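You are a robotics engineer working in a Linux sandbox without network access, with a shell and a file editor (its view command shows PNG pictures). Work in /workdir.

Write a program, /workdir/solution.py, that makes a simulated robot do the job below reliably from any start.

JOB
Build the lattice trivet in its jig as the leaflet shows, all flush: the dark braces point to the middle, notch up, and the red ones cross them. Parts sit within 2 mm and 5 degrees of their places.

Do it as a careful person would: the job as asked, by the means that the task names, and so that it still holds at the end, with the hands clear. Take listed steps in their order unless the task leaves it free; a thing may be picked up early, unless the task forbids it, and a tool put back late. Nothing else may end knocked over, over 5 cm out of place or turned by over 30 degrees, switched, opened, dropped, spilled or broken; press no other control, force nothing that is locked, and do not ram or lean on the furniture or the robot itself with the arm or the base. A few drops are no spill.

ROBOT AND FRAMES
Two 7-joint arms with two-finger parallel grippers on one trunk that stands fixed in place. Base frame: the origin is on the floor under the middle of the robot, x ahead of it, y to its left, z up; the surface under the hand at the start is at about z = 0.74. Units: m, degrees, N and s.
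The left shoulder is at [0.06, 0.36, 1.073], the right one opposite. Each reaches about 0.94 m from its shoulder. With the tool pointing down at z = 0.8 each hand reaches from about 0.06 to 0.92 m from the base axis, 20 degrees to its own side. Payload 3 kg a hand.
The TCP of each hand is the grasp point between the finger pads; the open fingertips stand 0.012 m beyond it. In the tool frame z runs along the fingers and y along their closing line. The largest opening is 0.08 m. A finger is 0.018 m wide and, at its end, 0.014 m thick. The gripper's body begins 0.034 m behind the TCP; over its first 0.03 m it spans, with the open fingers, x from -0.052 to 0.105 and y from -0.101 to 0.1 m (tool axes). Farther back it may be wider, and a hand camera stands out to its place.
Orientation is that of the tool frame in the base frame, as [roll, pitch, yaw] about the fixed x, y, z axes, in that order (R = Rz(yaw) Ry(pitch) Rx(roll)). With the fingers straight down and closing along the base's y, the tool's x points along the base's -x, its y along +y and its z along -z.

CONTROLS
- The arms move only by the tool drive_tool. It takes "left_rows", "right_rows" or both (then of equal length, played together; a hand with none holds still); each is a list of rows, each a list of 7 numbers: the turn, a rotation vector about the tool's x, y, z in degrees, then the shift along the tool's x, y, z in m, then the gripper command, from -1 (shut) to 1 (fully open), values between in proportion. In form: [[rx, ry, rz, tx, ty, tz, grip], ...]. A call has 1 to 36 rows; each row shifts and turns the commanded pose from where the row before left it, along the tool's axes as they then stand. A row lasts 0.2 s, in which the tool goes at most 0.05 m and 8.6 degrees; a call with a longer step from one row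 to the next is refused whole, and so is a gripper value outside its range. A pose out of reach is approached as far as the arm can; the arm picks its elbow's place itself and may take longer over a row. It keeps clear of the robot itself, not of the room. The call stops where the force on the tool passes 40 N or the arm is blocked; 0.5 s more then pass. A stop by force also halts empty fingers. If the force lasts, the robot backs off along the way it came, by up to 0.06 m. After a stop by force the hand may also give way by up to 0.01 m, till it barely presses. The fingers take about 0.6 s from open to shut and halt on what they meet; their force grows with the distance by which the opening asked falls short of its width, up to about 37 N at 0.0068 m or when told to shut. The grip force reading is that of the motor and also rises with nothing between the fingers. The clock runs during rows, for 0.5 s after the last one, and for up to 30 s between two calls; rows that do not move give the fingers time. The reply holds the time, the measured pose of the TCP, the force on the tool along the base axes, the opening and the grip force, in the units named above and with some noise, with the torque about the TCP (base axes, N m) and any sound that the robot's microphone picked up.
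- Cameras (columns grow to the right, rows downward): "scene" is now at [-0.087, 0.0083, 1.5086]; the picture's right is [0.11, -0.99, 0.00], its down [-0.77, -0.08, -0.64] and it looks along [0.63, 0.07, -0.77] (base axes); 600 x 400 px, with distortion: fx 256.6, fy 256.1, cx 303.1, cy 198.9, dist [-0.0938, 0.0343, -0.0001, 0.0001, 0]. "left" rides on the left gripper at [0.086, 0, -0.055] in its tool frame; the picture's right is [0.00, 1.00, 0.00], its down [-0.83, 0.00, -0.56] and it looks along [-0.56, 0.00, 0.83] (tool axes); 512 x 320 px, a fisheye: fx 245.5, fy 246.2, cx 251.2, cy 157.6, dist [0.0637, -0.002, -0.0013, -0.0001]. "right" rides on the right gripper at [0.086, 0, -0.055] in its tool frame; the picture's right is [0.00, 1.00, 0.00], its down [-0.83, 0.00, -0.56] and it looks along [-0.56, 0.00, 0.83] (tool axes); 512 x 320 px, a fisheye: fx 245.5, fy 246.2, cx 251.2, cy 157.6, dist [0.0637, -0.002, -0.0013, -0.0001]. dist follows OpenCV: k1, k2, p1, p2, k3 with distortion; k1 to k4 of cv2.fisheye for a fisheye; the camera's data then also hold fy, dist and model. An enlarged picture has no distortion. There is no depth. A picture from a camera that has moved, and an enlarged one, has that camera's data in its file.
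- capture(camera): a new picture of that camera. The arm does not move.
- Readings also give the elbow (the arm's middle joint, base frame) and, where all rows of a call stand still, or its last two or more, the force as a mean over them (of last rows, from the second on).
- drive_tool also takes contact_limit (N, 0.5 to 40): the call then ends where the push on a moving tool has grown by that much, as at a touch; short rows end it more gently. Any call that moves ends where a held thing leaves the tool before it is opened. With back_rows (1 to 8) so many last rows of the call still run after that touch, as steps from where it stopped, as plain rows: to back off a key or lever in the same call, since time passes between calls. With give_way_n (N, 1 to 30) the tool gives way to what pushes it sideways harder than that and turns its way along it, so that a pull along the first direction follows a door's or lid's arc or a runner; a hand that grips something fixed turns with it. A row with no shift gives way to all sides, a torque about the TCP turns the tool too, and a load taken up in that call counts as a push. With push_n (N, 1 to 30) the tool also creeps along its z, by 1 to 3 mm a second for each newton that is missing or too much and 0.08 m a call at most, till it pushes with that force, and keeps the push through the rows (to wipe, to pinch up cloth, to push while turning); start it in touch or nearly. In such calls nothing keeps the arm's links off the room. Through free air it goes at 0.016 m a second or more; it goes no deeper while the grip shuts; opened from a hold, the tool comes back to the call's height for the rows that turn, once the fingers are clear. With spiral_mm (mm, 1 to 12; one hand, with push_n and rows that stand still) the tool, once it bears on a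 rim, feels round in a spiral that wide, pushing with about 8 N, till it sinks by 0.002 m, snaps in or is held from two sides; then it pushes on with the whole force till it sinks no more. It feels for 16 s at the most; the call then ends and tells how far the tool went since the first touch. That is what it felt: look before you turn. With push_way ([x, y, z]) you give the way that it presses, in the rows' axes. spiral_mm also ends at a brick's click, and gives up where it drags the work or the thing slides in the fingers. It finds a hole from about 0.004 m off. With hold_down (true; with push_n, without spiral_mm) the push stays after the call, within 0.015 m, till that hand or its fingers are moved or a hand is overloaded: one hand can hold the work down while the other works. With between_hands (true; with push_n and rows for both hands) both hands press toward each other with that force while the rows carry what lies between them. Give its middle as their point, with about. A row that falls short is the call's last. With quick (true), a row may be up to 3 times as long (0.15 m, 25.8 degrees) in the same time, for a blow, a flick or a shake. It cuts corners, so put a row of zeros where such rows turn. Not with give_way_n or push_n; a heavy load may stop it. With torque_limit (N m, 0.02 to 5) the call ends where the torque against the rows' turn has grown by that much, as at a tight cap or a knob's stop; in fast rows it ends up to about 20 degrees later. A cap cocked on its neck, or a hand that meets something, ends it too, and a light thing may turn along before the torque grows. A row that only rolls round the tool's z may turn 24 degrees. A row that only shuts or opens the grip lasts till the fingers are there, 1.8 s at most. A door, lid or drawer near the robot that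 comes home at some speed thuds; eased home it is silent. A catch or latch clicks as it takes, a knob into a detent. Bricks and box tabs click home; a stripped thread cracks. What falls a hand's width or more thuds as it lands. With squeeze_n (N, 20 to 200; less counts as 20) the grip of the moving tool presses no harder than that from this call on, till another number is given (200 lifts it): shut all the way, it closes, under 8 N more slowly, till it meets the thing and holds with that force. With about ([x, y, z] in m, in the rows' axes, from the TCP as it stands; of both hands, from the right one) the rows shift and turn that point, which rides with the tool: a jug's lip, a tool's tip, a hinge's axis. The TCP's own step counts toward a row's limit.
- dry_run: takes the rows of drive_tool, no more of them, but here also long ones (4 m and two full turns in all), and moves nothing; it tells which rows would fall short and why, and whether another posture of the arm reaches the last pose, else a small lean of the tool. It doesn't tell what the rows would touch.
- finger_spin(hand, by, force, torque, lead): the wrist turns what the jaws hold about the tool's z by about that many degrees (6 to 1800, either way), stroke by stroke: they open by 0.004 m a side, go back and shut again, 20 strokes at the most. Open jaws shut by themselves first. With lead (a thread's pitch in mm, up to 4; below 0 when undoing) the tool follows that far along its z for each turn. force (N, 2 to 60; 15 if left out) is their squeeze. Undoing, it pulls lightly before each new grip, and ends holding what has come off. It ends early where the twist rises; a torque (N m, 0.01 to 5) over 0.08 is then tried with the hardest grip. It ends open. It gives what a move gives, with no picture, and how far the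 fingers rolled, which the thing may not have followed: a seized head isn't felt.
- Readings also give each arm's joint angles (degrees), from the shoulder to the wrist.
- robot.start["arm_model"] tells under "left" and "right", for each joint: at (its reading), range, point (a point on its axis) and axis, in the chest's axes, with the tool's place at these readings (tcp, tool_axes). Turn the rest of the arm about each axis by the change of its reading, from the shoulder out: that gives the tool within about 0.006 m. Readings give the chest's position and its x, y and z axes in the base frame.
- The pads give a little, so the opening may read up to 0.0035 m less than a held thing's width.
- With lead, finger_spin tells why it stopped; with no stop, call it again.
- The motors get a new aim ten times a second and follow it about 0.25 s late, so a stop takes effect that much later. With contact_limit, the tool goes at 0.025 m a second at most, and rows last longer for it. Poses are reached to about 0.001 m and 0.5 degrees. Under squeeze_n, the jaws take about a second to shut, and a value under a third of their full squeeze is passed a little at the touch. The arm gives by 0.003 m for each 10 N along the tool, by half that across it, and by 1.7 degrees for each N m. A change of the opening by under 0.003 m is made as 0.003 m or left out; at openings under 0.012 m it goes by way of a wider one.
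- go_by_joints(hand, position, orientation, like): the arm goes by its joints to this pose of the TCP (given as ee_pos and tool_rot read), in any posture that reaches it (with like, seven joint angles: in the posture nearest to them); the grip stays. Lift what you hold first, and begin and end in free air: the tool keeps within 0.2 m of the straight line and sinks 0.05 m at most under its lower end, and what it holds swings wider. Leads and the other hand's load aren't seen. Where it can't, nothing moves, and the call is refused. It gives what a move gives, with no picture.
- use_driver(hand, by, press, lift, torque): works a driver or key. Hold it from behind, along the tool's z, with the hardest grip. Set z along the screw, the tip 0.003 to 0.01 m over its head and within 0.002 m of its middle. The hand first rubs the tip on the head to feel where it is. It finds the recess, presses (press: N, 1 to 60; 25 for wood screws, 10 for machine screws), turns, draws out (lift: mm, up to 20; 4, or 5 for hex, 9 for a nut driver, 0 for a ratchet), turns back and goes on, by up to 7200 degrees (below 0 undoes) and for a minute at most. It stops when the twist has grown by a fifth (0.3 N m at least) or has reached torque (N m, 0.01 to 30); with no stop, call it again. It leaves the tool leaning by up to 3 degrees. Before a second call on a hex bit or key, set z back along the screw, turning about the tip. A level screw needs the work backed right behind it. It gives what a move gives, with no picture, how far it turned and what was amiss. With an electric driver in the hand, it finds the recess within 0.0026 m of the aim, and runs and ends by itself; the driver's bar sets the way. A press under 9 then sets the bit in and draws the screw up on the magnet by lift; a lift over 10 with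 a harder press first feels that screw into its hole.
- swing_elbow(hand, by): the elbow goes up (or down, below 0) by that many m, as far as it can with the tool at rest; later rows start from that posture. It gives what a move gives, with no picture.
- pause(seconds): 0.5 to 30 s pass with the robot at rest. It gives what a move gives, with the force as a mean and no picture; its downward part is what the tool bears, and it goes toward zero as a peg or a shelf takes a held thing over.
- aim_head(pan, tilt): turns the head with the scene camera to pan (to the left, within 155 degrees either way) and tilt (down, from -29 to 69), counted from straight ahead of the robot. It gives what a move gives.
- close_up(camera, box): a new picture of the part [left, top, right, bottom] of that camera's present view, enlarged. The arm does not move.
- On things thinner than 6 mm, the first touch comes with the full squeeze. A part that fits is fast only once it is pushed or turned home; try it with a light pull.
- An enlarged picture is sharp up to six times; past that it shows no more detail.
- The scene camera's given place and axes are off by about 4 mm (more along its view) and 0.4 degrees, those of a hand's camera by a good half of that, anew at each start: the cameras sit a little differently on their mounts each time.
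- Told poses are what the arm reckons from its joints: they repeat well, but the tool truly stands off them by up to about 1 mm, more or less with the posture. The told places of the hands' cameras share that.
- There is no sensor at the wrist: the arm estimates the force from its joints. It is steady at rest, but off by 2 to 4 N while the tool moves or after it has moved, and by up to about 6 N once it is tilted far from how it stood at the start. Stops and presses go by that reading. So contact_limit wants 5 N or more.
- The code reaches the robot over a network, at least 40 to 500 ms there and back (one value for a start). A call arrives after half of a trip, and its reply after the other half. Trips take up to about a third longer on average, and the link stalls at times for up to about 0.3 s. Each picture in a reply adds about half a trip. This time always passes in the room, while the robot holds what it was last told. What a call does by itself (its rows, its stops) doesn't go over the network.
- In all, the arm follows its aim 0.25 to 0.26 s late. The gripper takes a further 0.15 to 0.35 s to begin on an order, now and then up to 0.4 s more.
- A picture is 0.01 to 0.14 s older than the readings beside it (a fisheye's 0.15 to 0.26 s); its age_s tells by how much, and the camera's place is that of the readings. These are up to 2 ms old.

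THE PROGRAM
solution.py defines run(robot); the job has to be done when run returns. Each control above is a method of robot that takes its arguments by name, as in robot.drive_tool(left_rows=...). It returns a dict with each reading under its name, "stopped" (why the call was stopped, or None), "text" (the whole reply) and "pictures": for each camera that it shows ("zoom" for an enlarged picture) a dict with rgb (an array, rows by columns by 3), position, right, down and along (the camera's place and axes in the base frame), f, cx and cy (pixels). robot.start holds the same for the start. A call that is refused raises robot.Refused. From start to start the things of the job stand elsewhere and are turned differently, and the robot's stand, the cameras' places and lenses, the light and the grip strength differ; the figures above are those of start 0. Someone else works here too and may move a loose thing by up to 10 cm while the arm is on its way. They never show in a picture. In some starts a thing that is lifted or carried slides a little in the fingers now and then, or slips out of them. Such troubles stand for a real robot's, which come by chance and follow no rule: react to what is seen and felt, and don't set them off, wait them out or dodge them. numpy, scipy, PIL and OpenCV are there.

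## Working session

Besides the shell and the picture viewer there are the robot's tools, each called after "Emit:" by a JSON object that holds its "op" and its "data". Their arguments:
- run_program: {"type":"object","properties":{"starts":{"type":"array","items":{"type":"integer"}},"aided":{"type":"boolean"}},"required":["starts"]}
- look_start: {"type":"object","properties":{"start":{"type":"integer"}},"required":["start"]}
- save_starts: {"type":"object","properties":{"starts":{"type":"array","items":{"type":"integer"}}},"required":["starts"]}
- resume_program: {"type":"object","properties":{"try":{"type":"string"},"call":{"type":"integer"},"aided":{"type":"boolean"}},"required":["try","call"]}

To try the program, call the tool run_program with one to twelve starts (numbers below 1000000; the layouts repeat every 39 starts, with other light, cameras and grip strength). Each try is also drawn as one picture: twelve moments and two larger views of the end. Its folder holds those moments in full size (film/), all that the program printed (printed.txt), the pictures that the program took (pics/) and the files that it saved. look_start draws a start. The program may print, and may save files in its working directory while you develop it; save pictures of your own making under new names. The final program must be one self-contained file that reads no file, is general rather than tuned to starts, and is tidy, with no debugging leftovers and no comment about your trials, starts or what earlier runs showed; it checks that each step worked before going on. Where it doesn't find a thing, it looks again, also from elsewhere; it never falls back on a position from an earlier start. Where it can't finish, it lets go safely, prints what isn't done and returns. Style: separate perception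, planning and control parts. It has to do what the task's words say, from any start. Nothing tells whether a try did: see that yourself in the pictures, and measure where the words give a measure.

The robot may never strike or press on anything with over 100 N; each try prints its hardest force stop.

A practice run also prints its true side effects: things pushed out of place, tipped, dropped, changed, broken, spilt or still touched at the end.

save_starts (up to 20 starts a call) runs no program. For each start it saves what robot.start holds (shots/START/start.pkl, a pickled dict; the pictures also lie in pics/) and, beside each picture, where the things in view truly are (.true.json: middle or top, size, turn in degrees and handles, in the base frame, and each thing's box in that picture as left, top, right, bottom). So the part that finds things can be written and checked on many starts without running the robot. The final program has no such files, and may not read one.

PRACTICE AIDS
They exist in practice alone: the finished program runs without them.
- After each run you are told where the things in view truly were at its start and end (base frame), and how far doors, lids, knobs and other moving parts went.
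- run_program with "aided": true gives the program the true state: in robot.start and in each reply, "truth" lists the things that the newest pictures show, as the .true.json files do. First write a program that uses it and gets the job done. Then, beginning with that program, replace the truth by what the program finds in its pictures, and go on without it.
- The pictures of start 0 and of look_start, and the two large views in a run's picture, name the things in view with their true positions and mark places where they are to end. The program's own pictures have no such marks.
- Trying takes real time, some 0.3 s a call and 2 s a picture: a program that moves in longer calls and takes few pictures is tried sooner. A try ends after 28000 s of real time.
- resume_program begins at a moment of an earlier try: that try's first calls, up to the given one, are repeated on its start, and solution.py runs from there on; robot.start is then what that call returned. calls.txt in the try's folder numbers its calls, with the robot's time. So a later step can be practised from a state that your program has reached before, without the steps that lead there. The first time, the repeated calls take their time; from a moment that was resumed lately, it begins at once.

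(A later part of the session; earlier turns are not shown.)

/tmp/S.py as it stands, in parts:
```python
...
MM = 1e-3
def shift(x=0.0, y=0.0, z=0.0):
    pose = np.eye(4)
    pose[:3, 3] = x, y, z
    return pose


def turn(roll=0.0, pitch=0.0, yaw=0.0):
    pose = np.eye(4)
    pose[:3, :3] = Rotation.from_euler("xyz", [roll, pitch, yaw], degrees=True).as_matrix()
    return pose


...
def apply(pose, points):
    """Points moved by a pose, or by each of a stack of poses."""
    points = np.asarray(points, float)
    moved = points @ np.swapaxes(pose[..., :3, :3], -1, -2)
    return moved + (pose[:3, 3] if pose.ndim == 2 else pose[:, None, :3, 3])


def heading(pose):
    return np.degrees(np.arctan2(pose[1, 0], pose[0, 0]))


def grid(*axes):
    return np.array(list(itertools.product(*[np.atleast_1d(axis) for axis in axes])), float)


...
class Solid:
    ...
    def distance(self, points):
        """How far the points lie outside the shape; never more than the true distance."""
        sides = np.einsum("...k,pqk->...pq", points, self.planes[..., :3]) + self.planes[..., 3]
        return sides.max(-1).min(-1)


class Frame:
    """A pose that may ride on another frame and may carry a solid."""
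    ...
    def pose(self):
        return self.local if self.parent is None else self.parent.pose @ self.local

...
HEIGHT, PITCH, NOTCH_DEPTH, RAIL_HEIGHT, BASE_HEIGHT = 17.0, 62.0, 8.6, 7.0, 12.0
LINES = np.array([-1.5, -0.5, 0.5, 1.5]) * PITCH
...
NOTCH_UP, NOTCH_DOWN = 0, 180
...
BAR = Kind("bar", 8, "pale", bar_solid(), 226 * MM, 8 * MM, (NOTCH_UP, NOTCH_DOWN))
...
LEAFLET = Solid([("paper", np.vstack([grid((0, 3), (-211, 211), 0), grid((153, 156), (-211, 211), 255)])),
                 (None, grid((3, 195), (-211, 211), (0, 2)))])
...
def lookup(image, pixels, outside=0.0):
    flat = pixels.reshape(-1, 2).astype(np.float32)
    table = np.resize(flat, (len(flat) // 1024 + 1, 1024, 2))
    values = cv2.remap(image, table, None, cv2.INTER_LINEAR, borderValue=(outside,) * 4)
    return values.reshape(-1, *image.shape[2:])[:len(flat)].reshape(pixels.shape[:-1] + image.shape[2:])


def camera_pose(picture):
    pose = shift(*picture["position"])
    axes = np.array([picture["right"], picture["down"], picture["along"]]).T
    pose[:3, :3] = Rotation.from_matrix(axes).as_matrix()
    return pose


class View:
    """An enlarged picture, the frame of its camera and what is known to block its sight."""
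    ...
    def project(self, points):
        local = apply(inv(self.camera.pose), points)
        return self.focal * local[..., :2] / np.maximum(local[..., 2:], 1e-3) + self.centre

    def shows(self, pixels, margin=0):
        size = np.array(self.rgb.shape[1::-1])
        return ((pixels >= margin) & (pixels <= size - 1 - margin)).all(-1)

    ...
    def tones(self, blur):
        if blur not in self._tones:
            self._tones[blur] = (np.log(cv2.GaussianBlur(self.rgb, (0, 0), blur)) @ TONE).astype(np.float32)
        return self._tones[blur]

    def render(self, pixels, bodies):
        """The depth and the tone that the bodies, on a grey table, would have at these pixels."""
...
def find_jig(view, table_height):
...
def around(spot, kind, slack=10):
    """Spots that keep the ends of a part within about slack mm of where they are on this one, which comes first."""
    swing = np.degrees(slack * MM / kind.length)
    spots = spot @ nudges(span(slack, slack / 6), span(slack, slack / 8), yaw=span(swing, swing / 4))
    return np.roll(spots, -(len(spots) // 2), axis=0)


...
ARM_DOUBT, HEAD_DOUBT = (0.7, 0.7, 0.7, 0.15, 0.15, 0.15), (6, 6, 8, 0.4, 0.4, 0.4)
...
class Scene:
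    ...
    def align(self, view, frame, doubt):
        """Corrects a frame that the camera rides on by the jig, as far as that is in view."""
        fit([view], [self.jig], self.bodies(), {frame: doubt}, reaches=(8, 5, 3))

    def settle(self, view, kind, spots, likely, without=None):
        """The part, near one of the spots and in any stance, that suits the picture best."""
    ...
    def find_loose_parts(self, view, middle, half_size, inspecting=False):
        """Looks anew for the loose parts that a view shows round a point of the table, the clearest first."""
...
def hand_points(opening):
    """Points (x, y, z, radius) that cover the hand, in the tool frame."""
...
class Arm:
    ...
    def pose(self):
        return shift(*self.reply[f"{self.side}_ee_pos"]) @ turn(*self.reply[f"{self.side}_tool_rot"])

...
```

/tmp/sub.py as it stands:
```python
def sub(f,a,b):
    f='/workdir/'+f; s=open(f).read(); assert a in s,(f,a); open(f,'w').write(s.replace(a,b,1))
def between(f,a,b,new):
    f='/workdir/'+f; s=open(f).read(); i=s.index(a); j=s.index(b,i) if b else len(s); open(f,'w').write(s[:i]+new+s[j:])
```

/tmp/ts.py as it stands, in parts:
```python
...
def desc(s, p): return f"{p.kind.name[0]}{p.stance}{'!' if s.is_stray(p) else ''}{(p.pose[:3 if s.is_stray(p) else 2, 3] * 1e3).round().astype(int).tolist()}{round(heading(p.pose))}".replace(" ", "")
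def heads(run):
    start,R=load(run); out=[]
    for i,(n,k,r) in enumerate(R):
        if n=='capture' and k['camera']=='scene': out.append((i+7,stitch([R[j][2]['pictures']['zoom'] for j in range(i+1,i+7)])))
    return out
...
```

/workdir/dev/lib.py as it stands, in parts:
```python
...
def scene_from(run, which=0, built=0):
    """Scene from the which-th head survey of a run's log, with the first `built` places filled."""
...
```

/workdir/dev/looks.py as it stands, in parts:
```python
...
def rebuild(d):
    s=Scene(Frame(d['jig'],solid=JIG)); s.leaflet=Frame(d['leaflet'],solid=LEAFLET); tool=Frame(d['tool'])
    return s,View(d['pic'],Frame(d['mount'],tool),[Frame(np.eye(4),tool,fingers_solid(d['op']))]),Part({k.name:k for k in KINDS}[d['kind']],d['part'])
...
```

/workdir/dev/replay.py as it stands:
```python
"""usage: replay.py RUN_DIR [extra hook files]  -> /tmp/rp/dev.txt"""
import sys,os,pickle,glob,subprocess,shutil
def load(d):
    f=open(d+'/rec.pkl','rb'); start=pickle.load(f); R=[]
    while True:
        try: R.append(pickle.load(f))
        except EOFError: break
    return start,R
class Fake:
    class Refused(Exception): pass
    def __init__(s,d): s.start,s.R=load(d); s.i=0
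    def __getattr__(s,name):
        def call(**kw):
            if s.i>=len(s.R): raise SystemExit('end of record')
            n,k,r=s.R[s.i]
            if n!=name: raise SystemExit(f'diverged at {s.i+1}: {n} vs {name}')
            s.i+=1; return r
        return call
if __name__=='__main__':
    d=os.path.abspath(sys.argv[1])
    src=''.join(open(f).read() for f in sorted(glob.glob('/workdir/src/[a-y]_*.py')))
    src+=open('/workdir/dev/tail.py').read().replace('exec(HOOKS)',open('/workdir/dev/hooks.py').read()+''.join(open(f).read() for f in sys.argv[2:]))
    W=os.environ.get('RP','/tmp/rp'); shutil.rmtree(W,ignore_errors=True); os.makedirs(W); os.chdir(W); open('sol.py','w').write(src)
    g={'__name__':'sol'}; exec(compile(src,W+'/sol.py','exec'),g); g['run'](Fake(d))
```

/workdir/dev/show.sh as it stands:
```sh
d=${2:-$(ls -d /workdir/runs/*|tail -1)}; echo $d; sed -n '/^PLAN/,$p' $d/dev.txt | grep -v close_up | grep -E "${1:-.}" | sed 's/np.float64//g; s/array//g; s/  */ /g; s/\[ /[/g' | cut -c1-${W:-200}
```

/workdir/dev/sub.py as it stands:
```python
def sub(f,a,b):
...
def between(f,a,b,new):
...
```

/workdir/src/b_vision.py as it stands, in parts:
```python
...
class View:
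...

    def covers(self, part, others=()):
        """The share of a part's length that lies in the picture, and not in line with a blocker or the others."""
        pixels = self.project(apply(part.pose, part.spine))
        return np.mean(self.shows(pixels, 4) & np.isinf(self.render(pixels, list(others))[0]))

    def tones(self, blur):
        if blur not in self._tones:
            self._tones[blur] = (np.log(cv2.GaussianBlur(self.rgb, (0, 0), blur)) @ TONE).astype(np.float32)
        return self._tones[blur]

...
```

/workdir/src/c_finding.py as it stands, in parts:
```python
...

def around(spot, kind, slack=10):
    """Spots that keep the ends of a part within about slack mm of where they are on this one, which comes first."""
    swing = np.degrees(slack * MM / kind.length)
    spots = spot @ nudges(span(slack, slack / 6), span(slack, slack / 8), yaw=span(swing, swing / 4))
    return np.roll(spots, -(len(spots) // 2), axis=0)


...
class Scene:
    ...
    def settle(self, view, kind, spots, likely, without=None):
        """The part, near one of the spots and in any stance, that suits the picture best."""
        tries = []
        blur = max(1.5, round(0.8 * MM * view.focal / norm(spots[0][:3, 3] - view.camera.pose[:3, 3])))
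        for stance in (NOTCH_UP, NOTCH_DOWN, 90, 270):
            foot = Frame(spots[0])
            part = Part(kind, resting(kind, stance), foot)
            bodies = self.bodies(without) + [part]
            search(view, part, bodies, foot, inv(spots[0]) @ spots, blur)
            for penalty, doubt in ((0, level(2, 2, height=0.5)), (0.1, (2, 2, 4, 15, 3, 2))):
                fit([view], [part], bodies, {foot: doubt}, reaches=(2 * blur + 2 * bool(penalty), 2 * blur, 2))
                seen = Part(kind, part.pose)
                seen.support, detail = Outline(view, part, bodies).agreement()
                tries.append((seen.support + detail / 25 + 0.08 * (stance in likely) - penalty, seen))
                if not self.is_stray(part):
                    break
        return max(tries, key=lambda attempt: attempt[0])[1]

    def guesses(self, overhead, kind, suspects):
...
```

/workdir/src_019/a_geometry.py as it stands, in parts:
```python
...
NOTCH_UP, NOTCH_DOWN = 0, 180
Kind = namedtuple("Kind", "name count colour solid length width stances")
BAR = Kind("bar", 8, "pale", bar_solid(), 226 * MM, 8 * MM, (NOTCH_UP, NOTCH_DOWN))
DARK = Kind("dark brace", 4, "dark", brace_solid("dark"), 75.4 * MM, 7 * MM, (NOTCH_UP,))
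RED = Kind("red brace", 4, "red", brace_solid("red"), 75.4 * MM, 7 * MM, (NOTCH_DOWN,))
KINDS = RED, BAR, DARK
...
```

View /tmp/m.png

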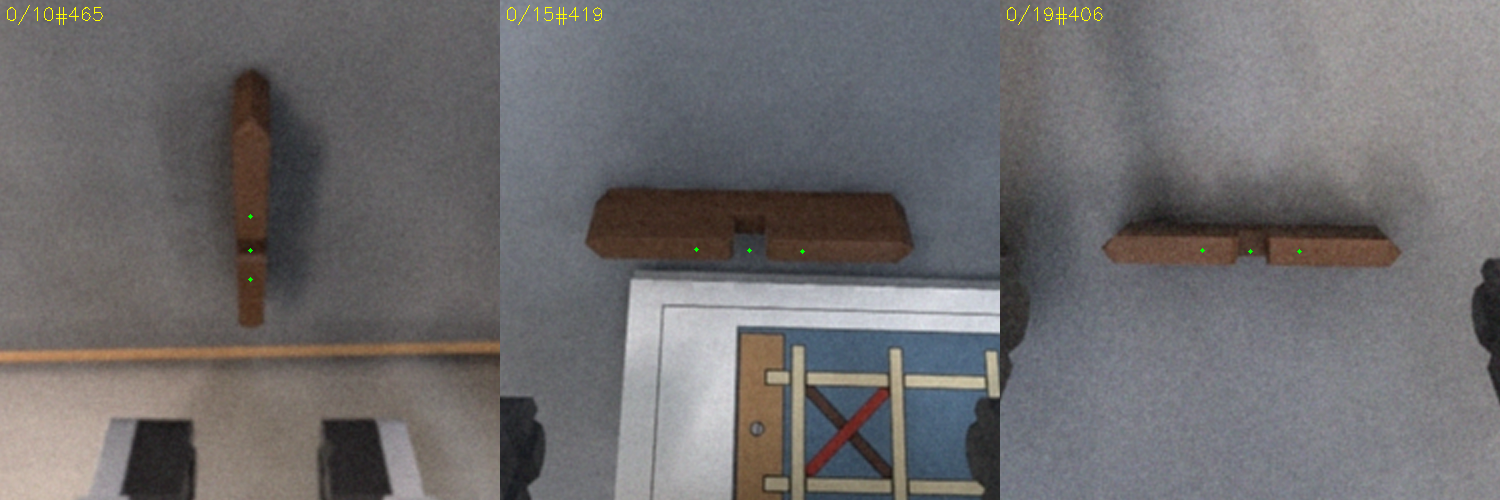

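```bash
cd /workdir && cat dev/lib.py dev/sub.py dev/make.py; cat /tmp/ts.py; python3 - <<'EOF'
import sys; sys.path.insert(0,'/workdir/dev')
from replay import load
s,R=load('/workdir/runs/020_start19')
r=R[415][2]; print(R[415][0], r['stopped'], '|', r['text'][:400])
EOF
```

```text
import glob,pickle,types,sys,time,json
import numpy as np,cv2
from PIL import Image
def source(): return ''.join(open(f).read() for f in sorted(glob.glob('/workdir/src/[a-y]_*.py')))
open('/tmp/S.py','w').write(source()); sys.path.insert(0,'/tmp')
import S
from S import *
np.set_printoptions(precision=3,suppress=True,linewidth=200)
def overlay(view,targets,bodies,scale=2,gain=1.3):
    im=np.clip((view.rgb-S.BLACK_LEVEL)*gain,0,255).astype(np.uint8); im=cv2.resize(im,None,fx=scale,fy=scale,interpolation=cv2.INTER_CUBIC)
    for t in targets:
        o=Outline(view,t,bodies)
        if not len(o.points): continue
        off,cl=o.measure(2.0)
        for p,a,c in zip(o.pixels(),off,cl):
            col=(0,255,0) if abs(a)<.7 and c>.3 else (255,255,0) if abs(a)<1.5 and c>.3 else (255,0,255)
            q=((p+.5)*scale-.5)*16; cv2.circle(im,(int(q[0]),int(q[1])),14,col,-1,cv2.LINE_AA,4)
    return im
def montage(ims,cols,out):
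    h=max(i.shape[0] for i in ims);w=max(i.shape[1] for i in ims); W=np.zeros((h*((len(ims)+cols-1)//cols),w*cols,3),np.uint8)
    for k,i in enumerate(ims):
        if i.ndim==2: i=np.dstack([i]*3)
        W[(k//cols)*h:(k//cols)*h+i.shape[0],(k%cols)*w:(k%cols)*w+i.shape[1]]=i
    Image.fromarray(W).save(out)
STARTS=[1,2,3,5,6,7,8,11,12,13,18,19]
def collected(s): return pickle.load(open(f'/workdir/runs/006_start{s}/log.pkl','rb'))['log']
import re
def scene_from(run, which=0, built=0):
    """Scene from the which-th head survey of a run's log, with the first `built` places filled."""
    L=open(run+'/dev.txt').read()
    J=twist(np.mean([np.array(m.split(),float) for m in re.findall(r'CAL .* jig \[(.*?)\]',L)],0))
    s=Scene(Frame(J,solid=JIG)); line=[l for l in L.split('\n') if l.startswith('SURVEY head')][which]
    x,y,a=map(float,re.search(r'leaflet \[(.*?)\]',line).group(1).split())
    s.leaflet=Frame(s.table@shift(x*MM,y*MM)@turn(yaw=a),solid=LEAFLET)
    s.wall=Frame(s.table@shift(1.075-J[0,3]),solid=WALL); s.middle=shift(0.68,0.03,s.table[2,3]); s.half_size=np.array([.36,.62])
    for k,st,x,y,a in re.findall(r'([bdr])(\d+)\[(-?\d+),(-?\d+)\](-?\d+)',line):
        kind={'b':BAR,'d':DARK,'r':RED}[k]; s.loose.append(Part(kind,shift(int(x)*MM,int(y)*MM,s.table[2,3])@turn(yaw=int(a))@resting(kind,int(st))))
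    s.built={p.name:Part(p.kind,p.pose,s.lattice) for p in leaflet_steps()[:built]}
    return s
def eul(T): return Rotation.from_matrix(T[:3, :3]).as_euler("xyz", degrees=True).round().astype(int).tolist()
def desc(s, p): return f"{p.kind.name[0]}{p.stance}{'!' if s.is_stray(p) else ''}{(p.pose[:3 if s.is_stray(p) else 2, 3] * 1e3).round().astype(int).tolist()}{round(heading(p.pose))}".replace(" ", "")
def sub(f,a,b):
    f='/workdir/'+(f if '/' in f else 'src/'+f+'.py'); s=open(f).read(); assert a in s,(f,a); open(f,'w').write(s.replace(a,b,1))
def between(f,a,b,new):
    f='/workdir/'+(f if '/' in f else 'src/'+f+'.py'); s=open(f).read(); i=s.index(a); j=s.index(b,i) if b else len(s); open(f,'w').write(s[:i]+new+s[j:])
import glob,sys
src=''.join(open(f).read() for f in sorted(glob.glob('/workdir/src/[a-y]_*.py')))
if 'final' not in sys.argv:
    hooks=open('/workdir/dev/hooks.py').read()+''.join(open(f).read() for f in sys.argv[1:])
    src+=open('/workdir/dev/tail.py').read().replace('exec(HOOKS)',hooks)
open('/workdir/solution.py','w').write(src); compile(src,'solution.py','exec'); print(len(src.split('\n')),'lines')
import sys,re; sys.path.insert(0,'/workdir/dev')
from lib import *
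from replay import load
def desc(s, p): return f"{p.kind.name[0]}{p.stance}{'!' if s.is_stray(p) else ''}{(p.pose[:3 if s.is_stray(p) else 2, 3] * 1e3).round().astype(int).tolist()}{round(heading(p.pose))}".replace(" ", "")
def heads(run):
    start,R=load(run); out=[]
    for i,(n,k,r) in enumerate(R):
        if n=='capture' and k['camera']=='scene': out.append((i+7,stitch([R[j][2]['pictures']['zoom'] for j in range(i+1,i+7)])))
    return out
if __name__=='__main__':
  places=leaflet_steps()
  for k in sys.argv[1:]:
    run=f'/workdir/runs/018_start{k}'; L=open(run+'/dev.txt').read()
    jigs=[np.array(m.split(),float) for m in re.findall(r'CAL .* jig \[(.*?)\]',L)]; J=twist(np.mean(jigs,0))
    presses=[]; n=0
    for l in L.split('\n'):
        m=re.match(r'\s+#(\d+)',l)
        if m: n=int(m.group(1))
        if l.startswith('PLAN'): name=' '.join(l.split()[1:4])
        if 'PRESSED' in l and abs(float(l.split()[1]))<1.6: presses.append((n,name))
    err=np.eye(4); s=None
    for n,pic in heads(run)[:4]:
        view=View(pic,Frame(err,Frame(camera_pose(pic)))); t=time.time()
        if s is None:
            jig=find_jig(view,0.74); seen=jig.pose; jig.local=J; s=Scene(jig)
            view.camera.local = inv(view.camera.parent.pose) @ jig.pose @ inv(seen) @ view.camera.pose
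            s.find_table(view); s.leaflet=find_leaflet(view,s.table,jig)
        s.built={p.name:Part(p.kind,p.pose,s.lattice) for p in places if any(m<n and nm==p.name for m,nm in presses)}
        s.align(view,view.camera,HEAD_DOUBT); err=view.camera.local
        s.find_table(view); s.leaflet=find_leaflet(view,s.table,s.jig); s.find_loose_parts(view,s.middle,s.half_size)
        print(k,n,'%.0fs'%(time.time()-t),'err',untwist(err).round(1),'table',(s.half_size*1e3).round(),'leaf',untwist(inv(s.table)@s.leaflet.pose)[[0,1,5]].round(1),'jig %.2f'%support(view,s.jig,s.bodies()),[s.missing(q) for q in KINDS])
        print('    ',' '.join(desc(s,p)+'(%.2f)'%support(view,p,s.bodies()) for p in s.loose))
        if s.built: print('     built',np.array([support(view,p,s.bodies()) for p in s.built.values()]).round(2),len(s.built),s.check_built(view),len(s.built))
        Image.fromarray(overlay(view,s.bodies(),s.bodies(),1)).save(f'/tmp/sv{k}_{n}.png')
drive_tool stopped in row 5 (right hand): the held thing left the tool; the commanded pose is now the measured one | clock: 788.0
left_ee_pos: [0.3503, 0.8598, 0.9298]
left_tool_rot: [179.8, 0.2, -120.7]
left_wrist_force: [-0.1, 0.6, -0.3]
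left_wrist_torque: [0.0, 0.1, -0.09]
left_grip_width: 0.0
left_gripper_force: 22.2
left_joint angles: [-39.1, 16.5, -21.3, 120.6, 8.3, 44.1, -6.2]
left_elbow: [0.1679, 0.4861, 1.354]
right_ee_pos: [0.589, -0.1694, 0.7678]
right_tool_rot: [180.0, -36.5, -179.6]
right_wrist_forc
```

```bash
cd /workdir && cat > /tmp/t3.py <<'EOF'
import sys; sys.path.insert(0,'/workdir/dev'); sys.path.insert(0,'/tmp')
from looks import *
from ts import heads
def contrast(view,part):
    xs=LINES if part.kind is BAR else [0.]
    pts=(grid(xs,0,HEIGHT)[:,None]+grid((-12,12,-2,0,2),0,0))*MM
    px=view.project(apply(part.spot,pts.reshape(-1,3))); ok=(view.shows(px,3)&np.isinf(view.render(px,[])[0])).reshape(len(xs),-1).all(1)
    t=lookup(view.tones(1),px).reshape(len(xs),-1,3); dlt=t[:,2:]-t[:,:2].mean(1,keepdims=True)
    return [float(np.median(norm(dlt*w,axis=2).max(1)[ok])) if ok.any() else np.nan for w in ((1,1,1),(1,.5,.5),(1,.3,.3))]
def report(res):
    for k,v in res.items():
        a=np.array([x[0] for x in v]); print(k,len(v))
        for j in range(3): print('   ',np.sort(a[:,j])[:8].round(2),np.sort(a[:,j])[-8:].round(2))
D=pickle.load(open('/workdir/data/looks020.pkl','rb'))+pickle.load(open('/workdir/data/looks019.pkl','rb'))
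res={}
for d in D:
    s,view,old=rebuild(d); kind=old.kind; spots=around(old.spot,kind)
    seen=s.settle(view,kind,spots,[old.stance])
    if seen.stance%180 or seen.support<.55: continue
    res.setdefault((kind.name,seen.stance if kind is BAR else ''),[]).append((contrast(view,seen),d['tag']))
report(res); res={}
print('HEAD')
for k in range(8,20):
    run=f'/workdir/runs/020_start{k}'; s=scene_from(run); n,pic=heads(run)[0]
    view=View(pic,Frame(np.eye(4),Frame(camera_pose(pic)))); J=s.jig.pose; seen=find_jig(view,.74).pose
    view.camera.local = inv(view.camera.parent.pose) @ J @ inv(seen) @ view.camera.pose
    s.align(view,view.camera,HEAD_DOUBT); s.loose=[]; s.find_loose_parts(view,s.middle,s.half_size)
    for p in s.loose:
        if p.stance%180==0: res.setdefault((p.kind.name,p.stance if p.kind is BAR else ''),[]).append((contrast(view,p),k))
    print(k,[desc(s,p) for p in s.loose if p.stance not in p.kind.stances])
report(res)
EOF
time python3 /tmp/t3.py
```

```text
('bar', 0) 60
    [0.46 0.54 0.61 0.64 0.65 0.65 0.65 0.66] [0.81 0.81 0.83 0.84 0.89 0.93 0.98 1.01]
    [0.43 0.53 0.59 0.59 0.61 0.61 0.61 0.62] [0.78 0.78 0.8  0.82 0.86 0.89 0.95 0.98]
    [0.43 0.53 0.58 0.59 0.6  0.6  0.61 0.61] [0.77 0.77 0.79 0.82 0.86 0.88 0.94 0.97]
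('bar', 180) 59
    [0.01 0.01 0.01 0.01 0.01 0.01 0.01 0.01] [0.02 0.02 0.02 0.02 0.02 0.03 0.03 0.05]
    [0.01 0.01 0.01 0.01 0.01 0.01 0.01 0.01] [0.02 0.02 0.02 0.02 0.02 0.02 0.02 0.04]
    [0.   0.01 0.01 0.01 0.01 0.01 0.01 0.01] [0.02 0.02 0.02 0.02 0.02 0.02 0.02 0.04]
('dark brace', '') 81
    [0.35 0.45 0.45 0.52 0.52 0.56 0.56 0.56] [1.12 1.12 1.13 1.16 1.16 1.16 1.16 1.17]
    [0.29 0.42 0.45 0.51 0.52 0.53 0.54 0.56] [1.05 1.07 1.08 1.08 1.1  1.11 1.12 1.14]
    [0.28 0.35 0.42 0.45 0.51 0.52 0.52 0.53] [1.04 1.05 1.06 1.07 1.09 1.11 1.11 1.14]
('red brace', '') 67
    [0.03 0.04 0.04 0.05 0.05 0.05 0.05 0.05] [0.1  0.11 0.11 0.12 0.13 0.13 0.13 0.17]
    [0.02 0.02 0.03 0.03 0.03 0.03 0.03 0.03] [0.07 0.07 0.07 0.08 0.08 0.08 0.08 0.12]
    [0.01 0.02 0.02 0.02 0.02 0.02 0.02 0.02] [0.06 0.06 0.06 0.07 0.07 0.07 0.08 0.1 ]
HEADTraceback (most recent call last):
  File "/tmp/t3.py", line 24, in <module>
    run=f'/workdir/runs/020_start{k}'; s=scene_from(run); n,pic=heads(run)[0]
                                                                ~~~~~^^^^^
  File "/tmp/ts.py", line 8, in heads
    if n=='capture' and k['camera']=='scene': out.append((i+7,stitch([R[j][2]['pictures']['zoom'] for j in range(i+1,i+7)])))
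                                                                      ~^^^
IndexError: list index out of range

real	0m49.833s
user	0m47.800s
sys	0m4.656s
```

```bash
cd /workdir && sed -i "s/if n=='capture' and k\['camera'\]=='scene':/if n=='capture' and k['camera']=='scene' and i+7<=len(R):/" /tmp/ts.py && cp /tmp/ts.py dev/ts.py && sed -i 's/^for d in D:/for d in []:/' /tmp/t3.py && time python3 /tmp/t3.py
```

```text
HEAD
8 []
9 []
10 []
11 []
12 []
13 []
14 []
15 []
16 []
17 []
18 []
19 []
('red brace', '') 48
    [0.02 0.03 0.03 0.03 0.03 0.03 0.03 0.03] [0.07 0.08 0.08 0.08 0.08 0.09 0.09 0.1 ]
    [0.01 0.01 0.01 0.02 0.02 0.02 0.02 0.02] [0.04 0.05 0.05 0.05 0.05 0.05 0.06 0.06]
    [0.01 0.01 0.01 0.01 0.01 0.02 0.02 0.02] [0.04 0.04 0.04 0.04 0.04 0.04 0.04 0.04]
('bar', 180) 48
    [0.01 0.01 0.01 0.01 0.01 0.01 0.01 0.01] [0.01 0.01 0.01 0.02 0.02 0.02 0.02 0.02]
    [0.   0.   0.   0.   0.01 0.01 0.01 0.01] [0.01 0.01 0.01 0.01 0.01 0.01 0.01 0.01]
    [0. 0. 0. 0. 0. 0. 0. 0.] [0.01 0.01 0.01 0.01 0.01 0.01 0.01 0.01]
('bar', 0) 42
    [0.7  0.71 0.71 0.74 0.76 0.76 0.76 0.78] [0.86 0.86 0.86 0.86 0.87 0.87 0.88 0.9 ]
    [0.66 0.66 0.66 0.7  0.7  0.71 0.72 0.72] [0.82 0.82 0.83 0.83 0.83 0.84 0.86 0.88]
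    [0.64 0.65 0.65 0.68 0.69 0.7  0.71 0.71] [0.82 0.82 0.82 0.82 0.83 0.83 0.85 0.87]
('dark brace', '') 48
    [0.31 0.39 0.45 0.47 0.47 0.48 0.5  0.55] [0.87 0.88 0.88 0.88 0.89 0.9  0.91 0.93]
    [0.28 0.3  0.3  0.39 0.39 0.39 0.41 0.41] [0.51 0.51 0.51 0.52 0.53 0.53 0.53 0.53]
    [0.25 0.25 0.25 0.26 0.26 0.27 0.28 0.28] [0.4  0.4  0.42 0.42 0.45 0.45 0.46 0.52]
real	2m9.664s
user	2m44.203s
sys	0m2.490s
```

```bash
cd /workdir && python3 - <<'EOF'
exec(open('/workdir/dev/sub.py').read())
sub('a_geometry','"name count colour solid length width stances")','"name count colour solid length width notches stances")')
sub('a_geometry','226 * MM, 8 * MM, (NOTCH_UP','226 * MM, 8 * MM, LINES * MM, (NOTCH_UP')
sub('a_geometry','7 * MM, (NOTCH_UP,))','7 * MM, [0], (NOTCH_UP,))')
sub('a_geometry','7 * MM, (NOTCH_DOWN,))','7 * MM, [0], (NOTCH_DOWN,))')
between('b_vision','    def covers(self','    def tones(','''    def sees(self, points, others=()):
        """Which of the points lie in the picture, and not in line with a blocker or the others."""
        pixels = self.project(points)
        return self.shows(pixels, 4) & np.isinf(self.render(pixels, list(others))[0])

    def covers(self, part, others=()):
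        """The share of a part's length that it sees."""
        return self.sees(apply(part.pose, part.spine), others).mean()

''')
sub('c_finding','def around(spot','''def upright_stance(view, part):
    """The stance of a part that stands upright, going by whether its top is broken by notches."""
    contrasts = []
    for notch in part.kind.notches:
        points = apply(part.spot @ shift(notch), grid((-12, 12, -2, 0, 2), 0, HEIGHT) * MM)
        if view.sees(points).all():
            tones = lookup(view.tones(1), view.project(points)) * (1, 0.5, 0.5)
            contrasts.append(norm(tones[2:] - tones[:2].mean(0), axis=1).max())
    if not contrasts:
        return part.stance
    return NOTCH_UP if np.median(contrasts) > 0.2 else NOTCH_DOWN


def around(spot''')
sub('c_finding','''        return max(tries, key=lambda attempt: attempt[0])[1]
''','''        ranked = [seen for _, seen in sorted(tries, key=lambda attempt: -attempt[0])]
        stance = ranked[0].stance if ranked[0].stance % 180 else upright_stance(view, ranked[0])
        return next((seen for seen in ranked if seen.stance == stance), ranked[0])
''')
EOF
for s in 18 8 16; do W=200 bash dev/show.sh 'PLAN|SETBACK|SURVEY|SETTLE|left the' runs/020_start$s | sed -n '/dark brace 3/,$p' | grep -v 'brace [12]' | tail -22; done
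```

```text
PLAN dark brace 3 r 0.39 d0[739,-176]-92 pick [180, 0, -92] put [563.09 147.18] [180, 0, -45] 23
 SETTLE [-0.09 -0.36 -0.18 0. 0. -0.16] 0 0.88
PLAN dark brace 4 r 0.41 d0[802,-286]-44 pick [180, 0, -44] put [562.93 22.9 ] [180, 0, 45] 23
 SETTLE [-0.65 -0.55 0.05 0. 0. -0.04] 0 0.89
 SETTLE [-0.24 -0.21 -0.5 0. 0. -0.24] 180 0.97
 #419 t=870.1 l n=27 [701.4 236.4 811.1] [179.1, -0.1, 98.0] F [0.1, 1.0, 1.3] w 0.0 stopped in row 17 (left hand): the held thing left the tool; the commanded pose is now the
SETBACK a red brace is not in the left hand
SURVEY head leaflet [162.26 24.89 2.86] jig 0.95 missing [0, 0, 0] r180[557,461]3 r180[588,428]-2 r180[798,442]-20 r90[721,268]-77
SURVEY hand leaflet [162.26 24.89 2.86] jig 0.81 missing [0, 0, 0] r180[557,461]3 r180[588,428]-2 r180[724,267]-77
 SETTLE [0.03 0.24 -0.54 0. 0. -0.15] 180 0.95
 SETTLE [0.28 0.22 -0.62 -0. 0. -0.05] 180 0.96
PLAN red brace 3 l 2.73 r180[798,442]-20 pick [180, 0, 160] put [563.06 147.52] [180, 0, -135] 23
 SETTLE [-0.23 -0.56 -0.48 -0. -0. -0.26] 180 0.98
PLAN red brace 4 lF 1.95 r180[724,267]-77 pick [170, 0, 103] put [638.55 282.3 ] [180, 0, 150] 17
 SETTLE [-2.37 -3.85 -0.07 0. 0. -0.14] 90 0.97
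PLAN red brace 4 lF 2.93 r90[720,269]-78 pick [180, 22, 117] put [638.48 332.3 ] [-180, 22, -120] 39
 SETTLE [0.34 -0.26 -0.46 0. 0. -0.04] 90 0.93
PLAN red brace 4 lH 1.63 r90[638,332]60 pick [180, 20, 60] put [510. 0.] [-133, 14, -166] 33
 SETTLE [2.1 0.65 0.19 0. 0. -0.24] 90 0.97
PLAN red brace 4 l 2.62 r180[438,32]120 pick [180, 0, 120] put [563.31 23.78] [180, 0, 135] 23
 SETTLE [1.95 0.04 -0.54 0. 0. -0.23] 180 0.98
SURVEY head leaflet [162.34 24.86 2.87] jig 0.95 missing [0, 0, 0] 
PLAN dark brace 3 r 5.34 d0[879,-205]43 pick [180, 14, -137] put [562.96 196.97] [180, 14, 135] 23
 SETTLE [1.66 1.56 0.38 0. 0. -0.11] 0 0.79
PLAN dark brace 4 rF 1.55 d0[719,-16]-25 pick [180, 0, 155] put [588.35 -119.06] [180, 0, 0] 13
 SETTLE [-0.12 1.35 -0.18 0. 0. -0.11] 0 0.85
PLAN dark brace 4 r 0.33 d0[589,-118]180 pick [180, 0, 180] put [562.4 73.45] [180, 0, 45] 23
 SETTLE [-0.8 -0.16 -0.75 0. 0. 0.15] 0 0.9
 SETTLE [0.88 -0.49 -0.29 0. 0. -0.01] 180 0.97
 SETTLE [0.81 -0.67 -0.29 0. 0. -0.11] 180 0.98
 #459 t=872.8 l n=21 [692.8 215.6 815. ] [-179.8, -0.4, -147.6] F [-1.8, 1.1, 0.6] w 0.0 stopped in row 14 (left hand): the held thing left the tool; the commanded pose is now the
SETBACK a red brace is not in the left hand
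SURVEY head leaflet [162.83 11.22 1.31] jig 0.95 missing [0, 0, 0] r180[791,462]8 r180[684,277]9 r180[672,517]-15
SURVEY hand leaflet [162.83 11.22 1.31] jig 0.70 missing [0, 0, 0] r180[684,279]9
 SETTLE [0.76 -0.44 -0.54 0. 0. -0.16] 180 0.97
PLAN red brace 3 l 4.25 r180[791,462]8 pick [180, -7, 8] put [562.76 197.85] [180, -7, 45] 23
 SETTLE [0.33 -0.77 -0.51 -0. 0. -0.27] 180 0.94
PLAN red brace 4 lF 8.1 r180[684,279]9 pick [160, 11, 5] put [636.97 332.43] [180, 12, -150] 17
 SETTLE [-0.36 -3.03 -0.28 0. 0. 0.32] 180 0.73
PLAN red brace 4 lF 9.33 r180[685,276]10 pick [-160, -11, -174] put [586.97 332.44] [180, -12, 150] 17
 SETTLE [-0.5 0.23 0.14 0. 0. 0.02] 180 0.82
PLAN red brace 4 l 2.63 r180[587,333]-30 pick [180, 0, 150] put [562.39 73.92] [180, 0, 135] 23
 SETTLE [-0.53 -0.56 -0.6 0. 0. 0.37] 180 0.97
SURVEY head leaflet [162.83 11.13 1.34] jig 0.96 missing [0, 0, 0] 
 SETTLE [0.09 -1.25 -0.29 0. 0. -0.2 ] 0 0.96
PLAN dark brace 3 r 0.33 d0[639,-268]-150 pick [180, 0, -150] put [562.88 46.48] [180, 0, -45] 23
 SETTLE [-0.07 0.34 -0.52 0. 0. -0.32] 180 0.96
PLAN dark brace 3 rF 3.79 d0[842,-285]-9 pick [180, -36, -9] put [640.22 -367.95] [180, -36, -60] 23
 SETTLE [-1.68 -1.21 -0.24 0. 0. -0.09] 0 0.96
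PLAN dark brace 3 r 0.33 d0[640,-369]-60 pick [180, 0, -60] put [562.89 46.81] [180, 0, -45] 23
 SETTLE [-0.38 0.11 -0.79 0. 0. -0.01] 0 0.92
PLAN dark brace 4 rH 0.3 d180[639,-268]-150 pick [-180, 20, -150] put [510. 0.] [-133, 14, 14] 23
 SETTLE [-0.6 -0.29 -0.24 0. -0. 0.04] 180 0.98
PLAN dark brace 4 rH 1.63 d270[439,32]-90 pick [-180, 20, -90] put [510. 0.] [-133, 14, 14] 33
 SETTLE [1.1 -0.24 -0.32 0. 0. 0.36] 90 0.91
PLAN dark brace 4 lH 1.85 d90[439,31]-90 pick [180, 20, 90] put [510. 0.] [-133, 14, -166] 33
 SETTLE [-0.36 0.1 0.56 0. 0. -0.07] 90 0.96
PLAN dark brace 4 l 0.3 d0[438,31]-60 pick [180, 0, 120] put [563.78 -77.32] [-180, 0, -135] 23
 SETTLE [1.16 0.25 -0.15 0. 0. -0.35] 0 0.96
 SETTLE [0.78 0.92 -0.26 0. -0. -0.19] 180 0.96
 SETTLE [1.8 0.57 -0.25 0. -0. -0.02] 180 0.98
PLAN red brace 3 l 2.68 r180[690,334]-2 pick [180, 0, -2] put [562.96 47.02] [180, 0, 45] 23
 SETTLE [1.05 0.28 -0.22 -0. 0. -0.31] 180 0.96
PLAN red brace 4 l 2.72 r180[782,319]-29 pick [180, 0, 151] put [563.32 -76.85] [180, 0, 135] 23
 SETTLE [1.78 -0.23 0.24 0. -0. -0.36] 180 0.98
SURVEY head leaflet [160.88 -1.85 2.91] jig 0.94 missing [0, 0, 0] 
```

```bash
cd /workdir && W=200 bash dev/show.sh '.' runs/020_start10 | awk '/#36[0-9] /{f=1} f' | head -32;  W=200 bash dev/show.sh '.' runs/020_start19 | awk '/#58[0-9] /{f=1} f' | head -24
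```

```text
 #360 t=766.5 r n=12 [681.3 -184. 810.1] [179.7, -0.2, -78.4] F [0.1, 0.9, 1.5] w 0.0171 
 #361 t=767.4 r n=1 [679.1 -182.5 810.2] [179.7, -0.2, -78.4] F [0.5, 0.7, 1.4] w 0.0171 
 SETTLE [-0.5 -0.92 -0.65 0. 0. -0.13] 0 0.86
 #363 t=769.0 r n=2 [677.5 -182.1 790.3] [179.5, -0.1, -78.5] F [0.4, 0.1, 1.8] w 0.0171 
 #364 t=770.4 r n=3 [677.6 -182.4 780.5] [179.6, -0.1, -78.5] F [0.4, 0.3, 1.4] w 0.0171 
 #365 t=772.5 r n=7 [678.2 -182.8 760.2] [179.6, -0.1, -78.4] F [0.5, -0.2, 1.6] w 0.0171 
 #366 t=773.8 r n=1 [678.2 -182.9 760.2] [179.6, -0.2, -78.5] F [0.3, -0.2, 1.9] w 0.0065 
 #367 t=775.0 r n=3 [677.7 -182.2 813. ] [179.6, -0.1, -78.5] F [1.5, -0.7, 1.1] w 0.0065 
 #368 t=777.4 r n=8 [685.9 -26.8 811.9] [179.5, 0.2, -44.7] F [-0.5, 0.1, 1.5] w 0.0065 
 SIGHT h [-0.17 0.3 -0.05 0.21 -2.96 -0.24] arm [-0.2 -0.32 0.12 0.06] part-goal [-2.42 -0.96 39.05 -0.38 3.22 0.29] sup 0.83 0.84 lat [0.46 -0.21 0.02]
 HEIGHTS [41.07 37.03] 39.0
 #370 t=780.1 r n=2 [686.5 -26.4 811.9] [179.5, 1.4, -44.7] F [0.1, 0.0, 1.1] w 0.0065 
 #371 t=782.0 r n=6 [686.3 -26.5 794.7] [179.5, 1.4, -44.7] F [1.2, 0.0, 1.9] w 0.0065 
 SIGHT h [-0.1 0.32 -0.12 0.27 -2.82 -0.2 ] arm [-0.49 -0.57 -0.2 0.08] part-goal [-2.77 -0.21 22.27 -0.31 4.19 0.24] sup 0.78 0.86 lat [0.58 -0.19 0.02]
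 HEIGHTS [24.9 19.64] 22.2
 #373 t=784.9 r n=3 [687.7 -27.6 795.7] [179.5, 1.3, -44.7] F [0.6, 0.4, 1.4] w 0.0065 
 #374 t=786.2 r n=3 [687.8 -27.4 794.6] [179.5, 1.3, -44.7] F [0.7, 0.9, 1.4] w 0.0065 
 LINED 0 [-0.17 -0.07 0.45 -0.31 -0.08 -0.28]
 #375 t=787.4 r n=2 [688.2 -27.4 790.1] [179.5, 1.3, -44.7] F [0.5, 0.2, 2.8] w 0.0065 
 #376 t=789.1 r n=5 [688.2 -27.3 787.3] [179.6, -3.1, -44.6] F [-1.2, 0.4, 6.0] w 0.0065 
 SIGHT h [-0.41 0.43 0.24 0.27 -1.54 -0.33] arm [-0.3 -0.48 -0.08 0.03] part-goal [0.28 0.38 14.3 -0.2 -1.66 0.51] sup 0.86 0.86 lat [0.53 -0.51 -0.03]
 HEIGHTS [13.26 15.35] 14.3
 #378 t=791.8 r n=2 [687.6 -27.9 802.8] [179.2, 1.3, -44.5] F [1.0, -0.4, 0.5] w 0.0065 
 SIGHT h [0.99 0.15 -1.34 0.38 -9.53 0.24] arm [-0.34 -0.67 0.2 0.11] part-goal [-1. -0.04 31.34 -0.46 10.84 -0.08] sup 0.87 0.83 lat [0.34 -0.37 -0.06]
 HEIGHTS [38.11 24.57] 31.3
SETBACK the dark brace has slid in the fingers
 #380 t=794.5 r n=2 [687.7 -27.8 816.7] [179.3, 1.3, -44.5] F [0.6, -0.4, 0.7] w 0.0065 
 #381 t=799.9 r n=23 [588.7 -169.2 812.5] [179.5, -10.1, -149.2] F [-0.2, -0.3, 1.4] w 0.0065 
 #382 t=800.8 r n=1 [590.1 -169.2 810.5] [179.5, -10.1, -149.2] F [-0.1, 0.0, 1.3] w 0.0065 
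 SIGHT h [-0.07 0.29 -0.11 0.31 -0.92 -0.02] arm [0.03 -0.05 -0.43 -0. ] part-goal [30.38 -171.13 38.39 -8.5 -6.45 -104.11] sup 0.88 0.81 lat [0.28 -0.19 0.06]
 #384 t=802.9 r n=3 [589.2 -169.6 781.5] [179.6, -1.7, -149.6] F [0.7, 0.7, 1.3] w 0.0065 
 #385 t=805.4 r n=11 [589.8 -169.6 760.6] [179.6, -1.7, -149.7] F [0.6, 0.8, 1.0] w 0.0065 stopped in row 9 (right hand): the force on the tool changed by as much as was asked; the 
 #580 t=1183.9 l n=35 [486.4 30.5 810.5] [-179.7, 0.0, 90.0] F [-0.1, 0.9, 0.6] w 0.0227 
 SETTLE [-1.05 -0.29 -0.12 0. 0. 0.1 ] 0 0.96
 #582 t=1185.2 l n=2 [486. 29.4 791.9] [-179.7, 0.0, 90.0] F [0.1, -0.2, 1.4] w 0.0227 
 #583 t=1186.0 l n=1 [488. 28.9 790.7] [-179.7, 0.0, 90.0] F [-1.2, 0.2, 1.2] w 0.0227 
 #584 t=1187.2 l n=3 [487.8 28.7 780.4] [-179.7, 0.0, 90.0] F [-1.1, 0.8, 1.4] w 0.0227 
 #585 t=1189.1 l n=7 [488.2 28.7 761.3] [-179.7, 0.0, 90.0] F [-1.7, 1.9, 2.4] w 0.0227 
 #586 t=1190.3 l n=1 [488.2 28.7 761.4] [-179.7, 0.0, 90.0] F [-1.7, 1.9, 2.4] w 0.0064 
 #587 t=1191.5 l n=3 [487.5 29. 812.6] [-179.7, 0.0, 90.0] F [-0.8, -0.2, -0.3] w 0.0064 
 #588 t=1194.2 l n=10 [662.9 22.6 811.8] [-179.8, 0.2, 44.9] F [-1.3, 1.2, 0.9] w 0.0062 
 SIGHT h [0.45 -0.39 4.45 -0.06 -0.05 -0.14] arm [-0.3 0.09 -0.05 -0.37] part-goal [-0.68 0.07 34.56 0.28 0.3 0.37] sup 0.93 0.93 lat [0.18 0.14 -0.06]
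 HEIGHTS [34.75 34.36] 34.6
 #590 t=1196.2 l n=2 [663.4 23.1 811.8] [180.0, 4.1, 44.4] F [-2.1, 1.4, 0.2] w 0.0062 
 #591 t=1197.8 l n=5 [663.5 23.4 798.9] [-179.9, 4.0, 44.4] F [-1.1, -0.6, 2.3] w 0.0062 
 SIGHT h [0.37 -0.38 7.17 -0.04 -0.12 -0.15] arm [-0.41 0.23 -0.08 0.06] part-goal [-1.19 0.04 19.02 0.18 4.17 -0.56] sup 0.91 0.99 lat [-0.03 0.17 0.07]
 HEIGHTS [21.64 16.4 ] 19.0
SETBACK the dark brace has slid in the fingers
 #593 t=1199.6 l n=2 [662.8 23.2 820.7] [-179.9, 4.1, 44.4] F [0.6, 0.2, 0.7] w 0.0062 
 #594 t=1203.6 l n=17 [537.5 80.4 818.9] [-179.5, -0.2, 119.8] F [0.3, 0.0, 1.6] w 0.0062 
 SIGHT h [0.54 -0.36 7.12 -0.1 -0.18 -0.16] arm [-0.13 0.29 -0.43 0.1 ] part-goal [-48.57 129.78 39.37 0.49 0.18 74.82] sup 0.91 0.89 lat [0.54 0.02 -0.02]
 #596 t=1205.5 l n=3 [537.5 80.6 787.3] [-179.6, -0.2, 119.7] F [-0.8, -0.6, 0.6] w 0.0062 
 #597 t=1207.9 l n=11 [537.1 79.8 767.7] [-179.5, -0.2, 119.7] F [-0.3, -0.8, 0.9] w 0.0062 stopped in row 9 (left hand): the force on the tool changed by as much as was asked; the c
 RELEASE
 #598 t=1208.9 l n=1 [537.1 79.8 767.7] [-179.5, -0.2, 119.7] F [-0.3, -0.8, 1.0] w 0.0193 
 #599 t=1210.1 l n=3 [537.9 80.5 801.7] [-179.5, -0.2, 119.7] F [0.2, -0.2, -1.0] w 0.0193 
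```

```bash
cd /workdir && cat > /tmp/t4.py <<'EOF'
import sys; sys.path.insert(0,'/workdir/dev')
from lib import *
s=scene_from('/workdir/runs/020_start17',-2); s.loose=[]
print(s.leaflet.pose[:3,3], heading(s.leaflet.pose))
for p,e in (((816.5,340.9,766),(180,20.7,-174.7)),((816.5,340.7,765.9),(-179.1,20.9,-174.5)),((817.4,342.2,766),(179.8,-20.4,5.5)),((816.4,342.2,764.3),(179.8,-20.6,5.5))):
    T=shift(*np.array(p)*MM)@turn(*e); pts=hand_points(.023); w=apply(T,pts[:,:3]); loc=apply(inv(s.leaflet.pose),w)
    d=LEAFLET.distance(loc)-pts[:,3]; i=np.argsort(d)[:3]
    print((d[i]*1e3).round(1),(pts[i]*1e3).round().tolist(),(loc[i]*1e3).round().tolist(), 'table',((w[:,2]-pts[:,3]).min()-.74)*1e3)
EOF
python3 /tmp/t4.py; ls runs/020_start17 | head -20; ls runs/020_start17/film; cat runs/020_start17/printed.txt
```

```text
[0.795 0.064 0.741] -0.9700000000000003
[4.  4.3 5.1] [[-19.0, -100.0, -36.0, 2.0], [-18.0, -94.0, -40.0, 6.0], [-18.0, -85.0, -40.0, 6.0]] [[32.0, 179.0, 66.0], [29.0, 185.0, 69.0], [29.0, 193.0, 69.0]] table 11.406309229862298
[5.  5.3 6. ] [[-19.0, -100.0, -36.0, 2.0], [-18.0, -94.0, -40.0, 6.0], [-18.0, -85.0, -40.0, 6.0]] [[32.0, 179.0, 67.0], [29.0, 185.0, 70.0], [28.0, 193.0, 70.0]] table 10.919286399492577
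[3.  3.3 4.1] [[19.0, 100.0, -36.0, 2.0], [18.0, 94.0, -40.0, 6.0], [18.0, 85.0, -40.0, 6.0]] [[34.0, 180.0, 66.0], [31.0, 186.0, 69.0], [30.0, 195.0, 69.0]] table 11.344651987334032
[3.1 3.4 4.2] [[19.0, 100.0, -36.0, 2.0], [18.0, 94.0, -40.0, 6.0], [18.0, 85.0, -40.0, 6.0]] [[33.0, 180.0, 64.0], [30.0, 186.0, 68.0], [29.0, 195.0, 68.0]] table 9.630248235090843
calls.txt
dev.txt
film
film.png
o0037_survey.jpg
o0044_settle.jpg
o0051_sight.jpg
o0054_sight.jpg
o0058_sight.jpg
o0077_settle.jpg
o0085_sight.jpg
o0088_sight.jpg
o0098_sight.jpg
o0109_settle.jpg
o0116_sight.jpg
o0119_sight.jpg
o0123_sight.jpg
o0134_settle.jpg
o0141_sight.jpg
o0144_sight.jpg
00_0s.png
01_51s.png
02_112s.png
03_188s.png
04_300s.png
05_467s.png
06_619s.png
07_815s.png
08_1010s.png
09_1182s.png
10_1401s.png
11_1489s.png
```

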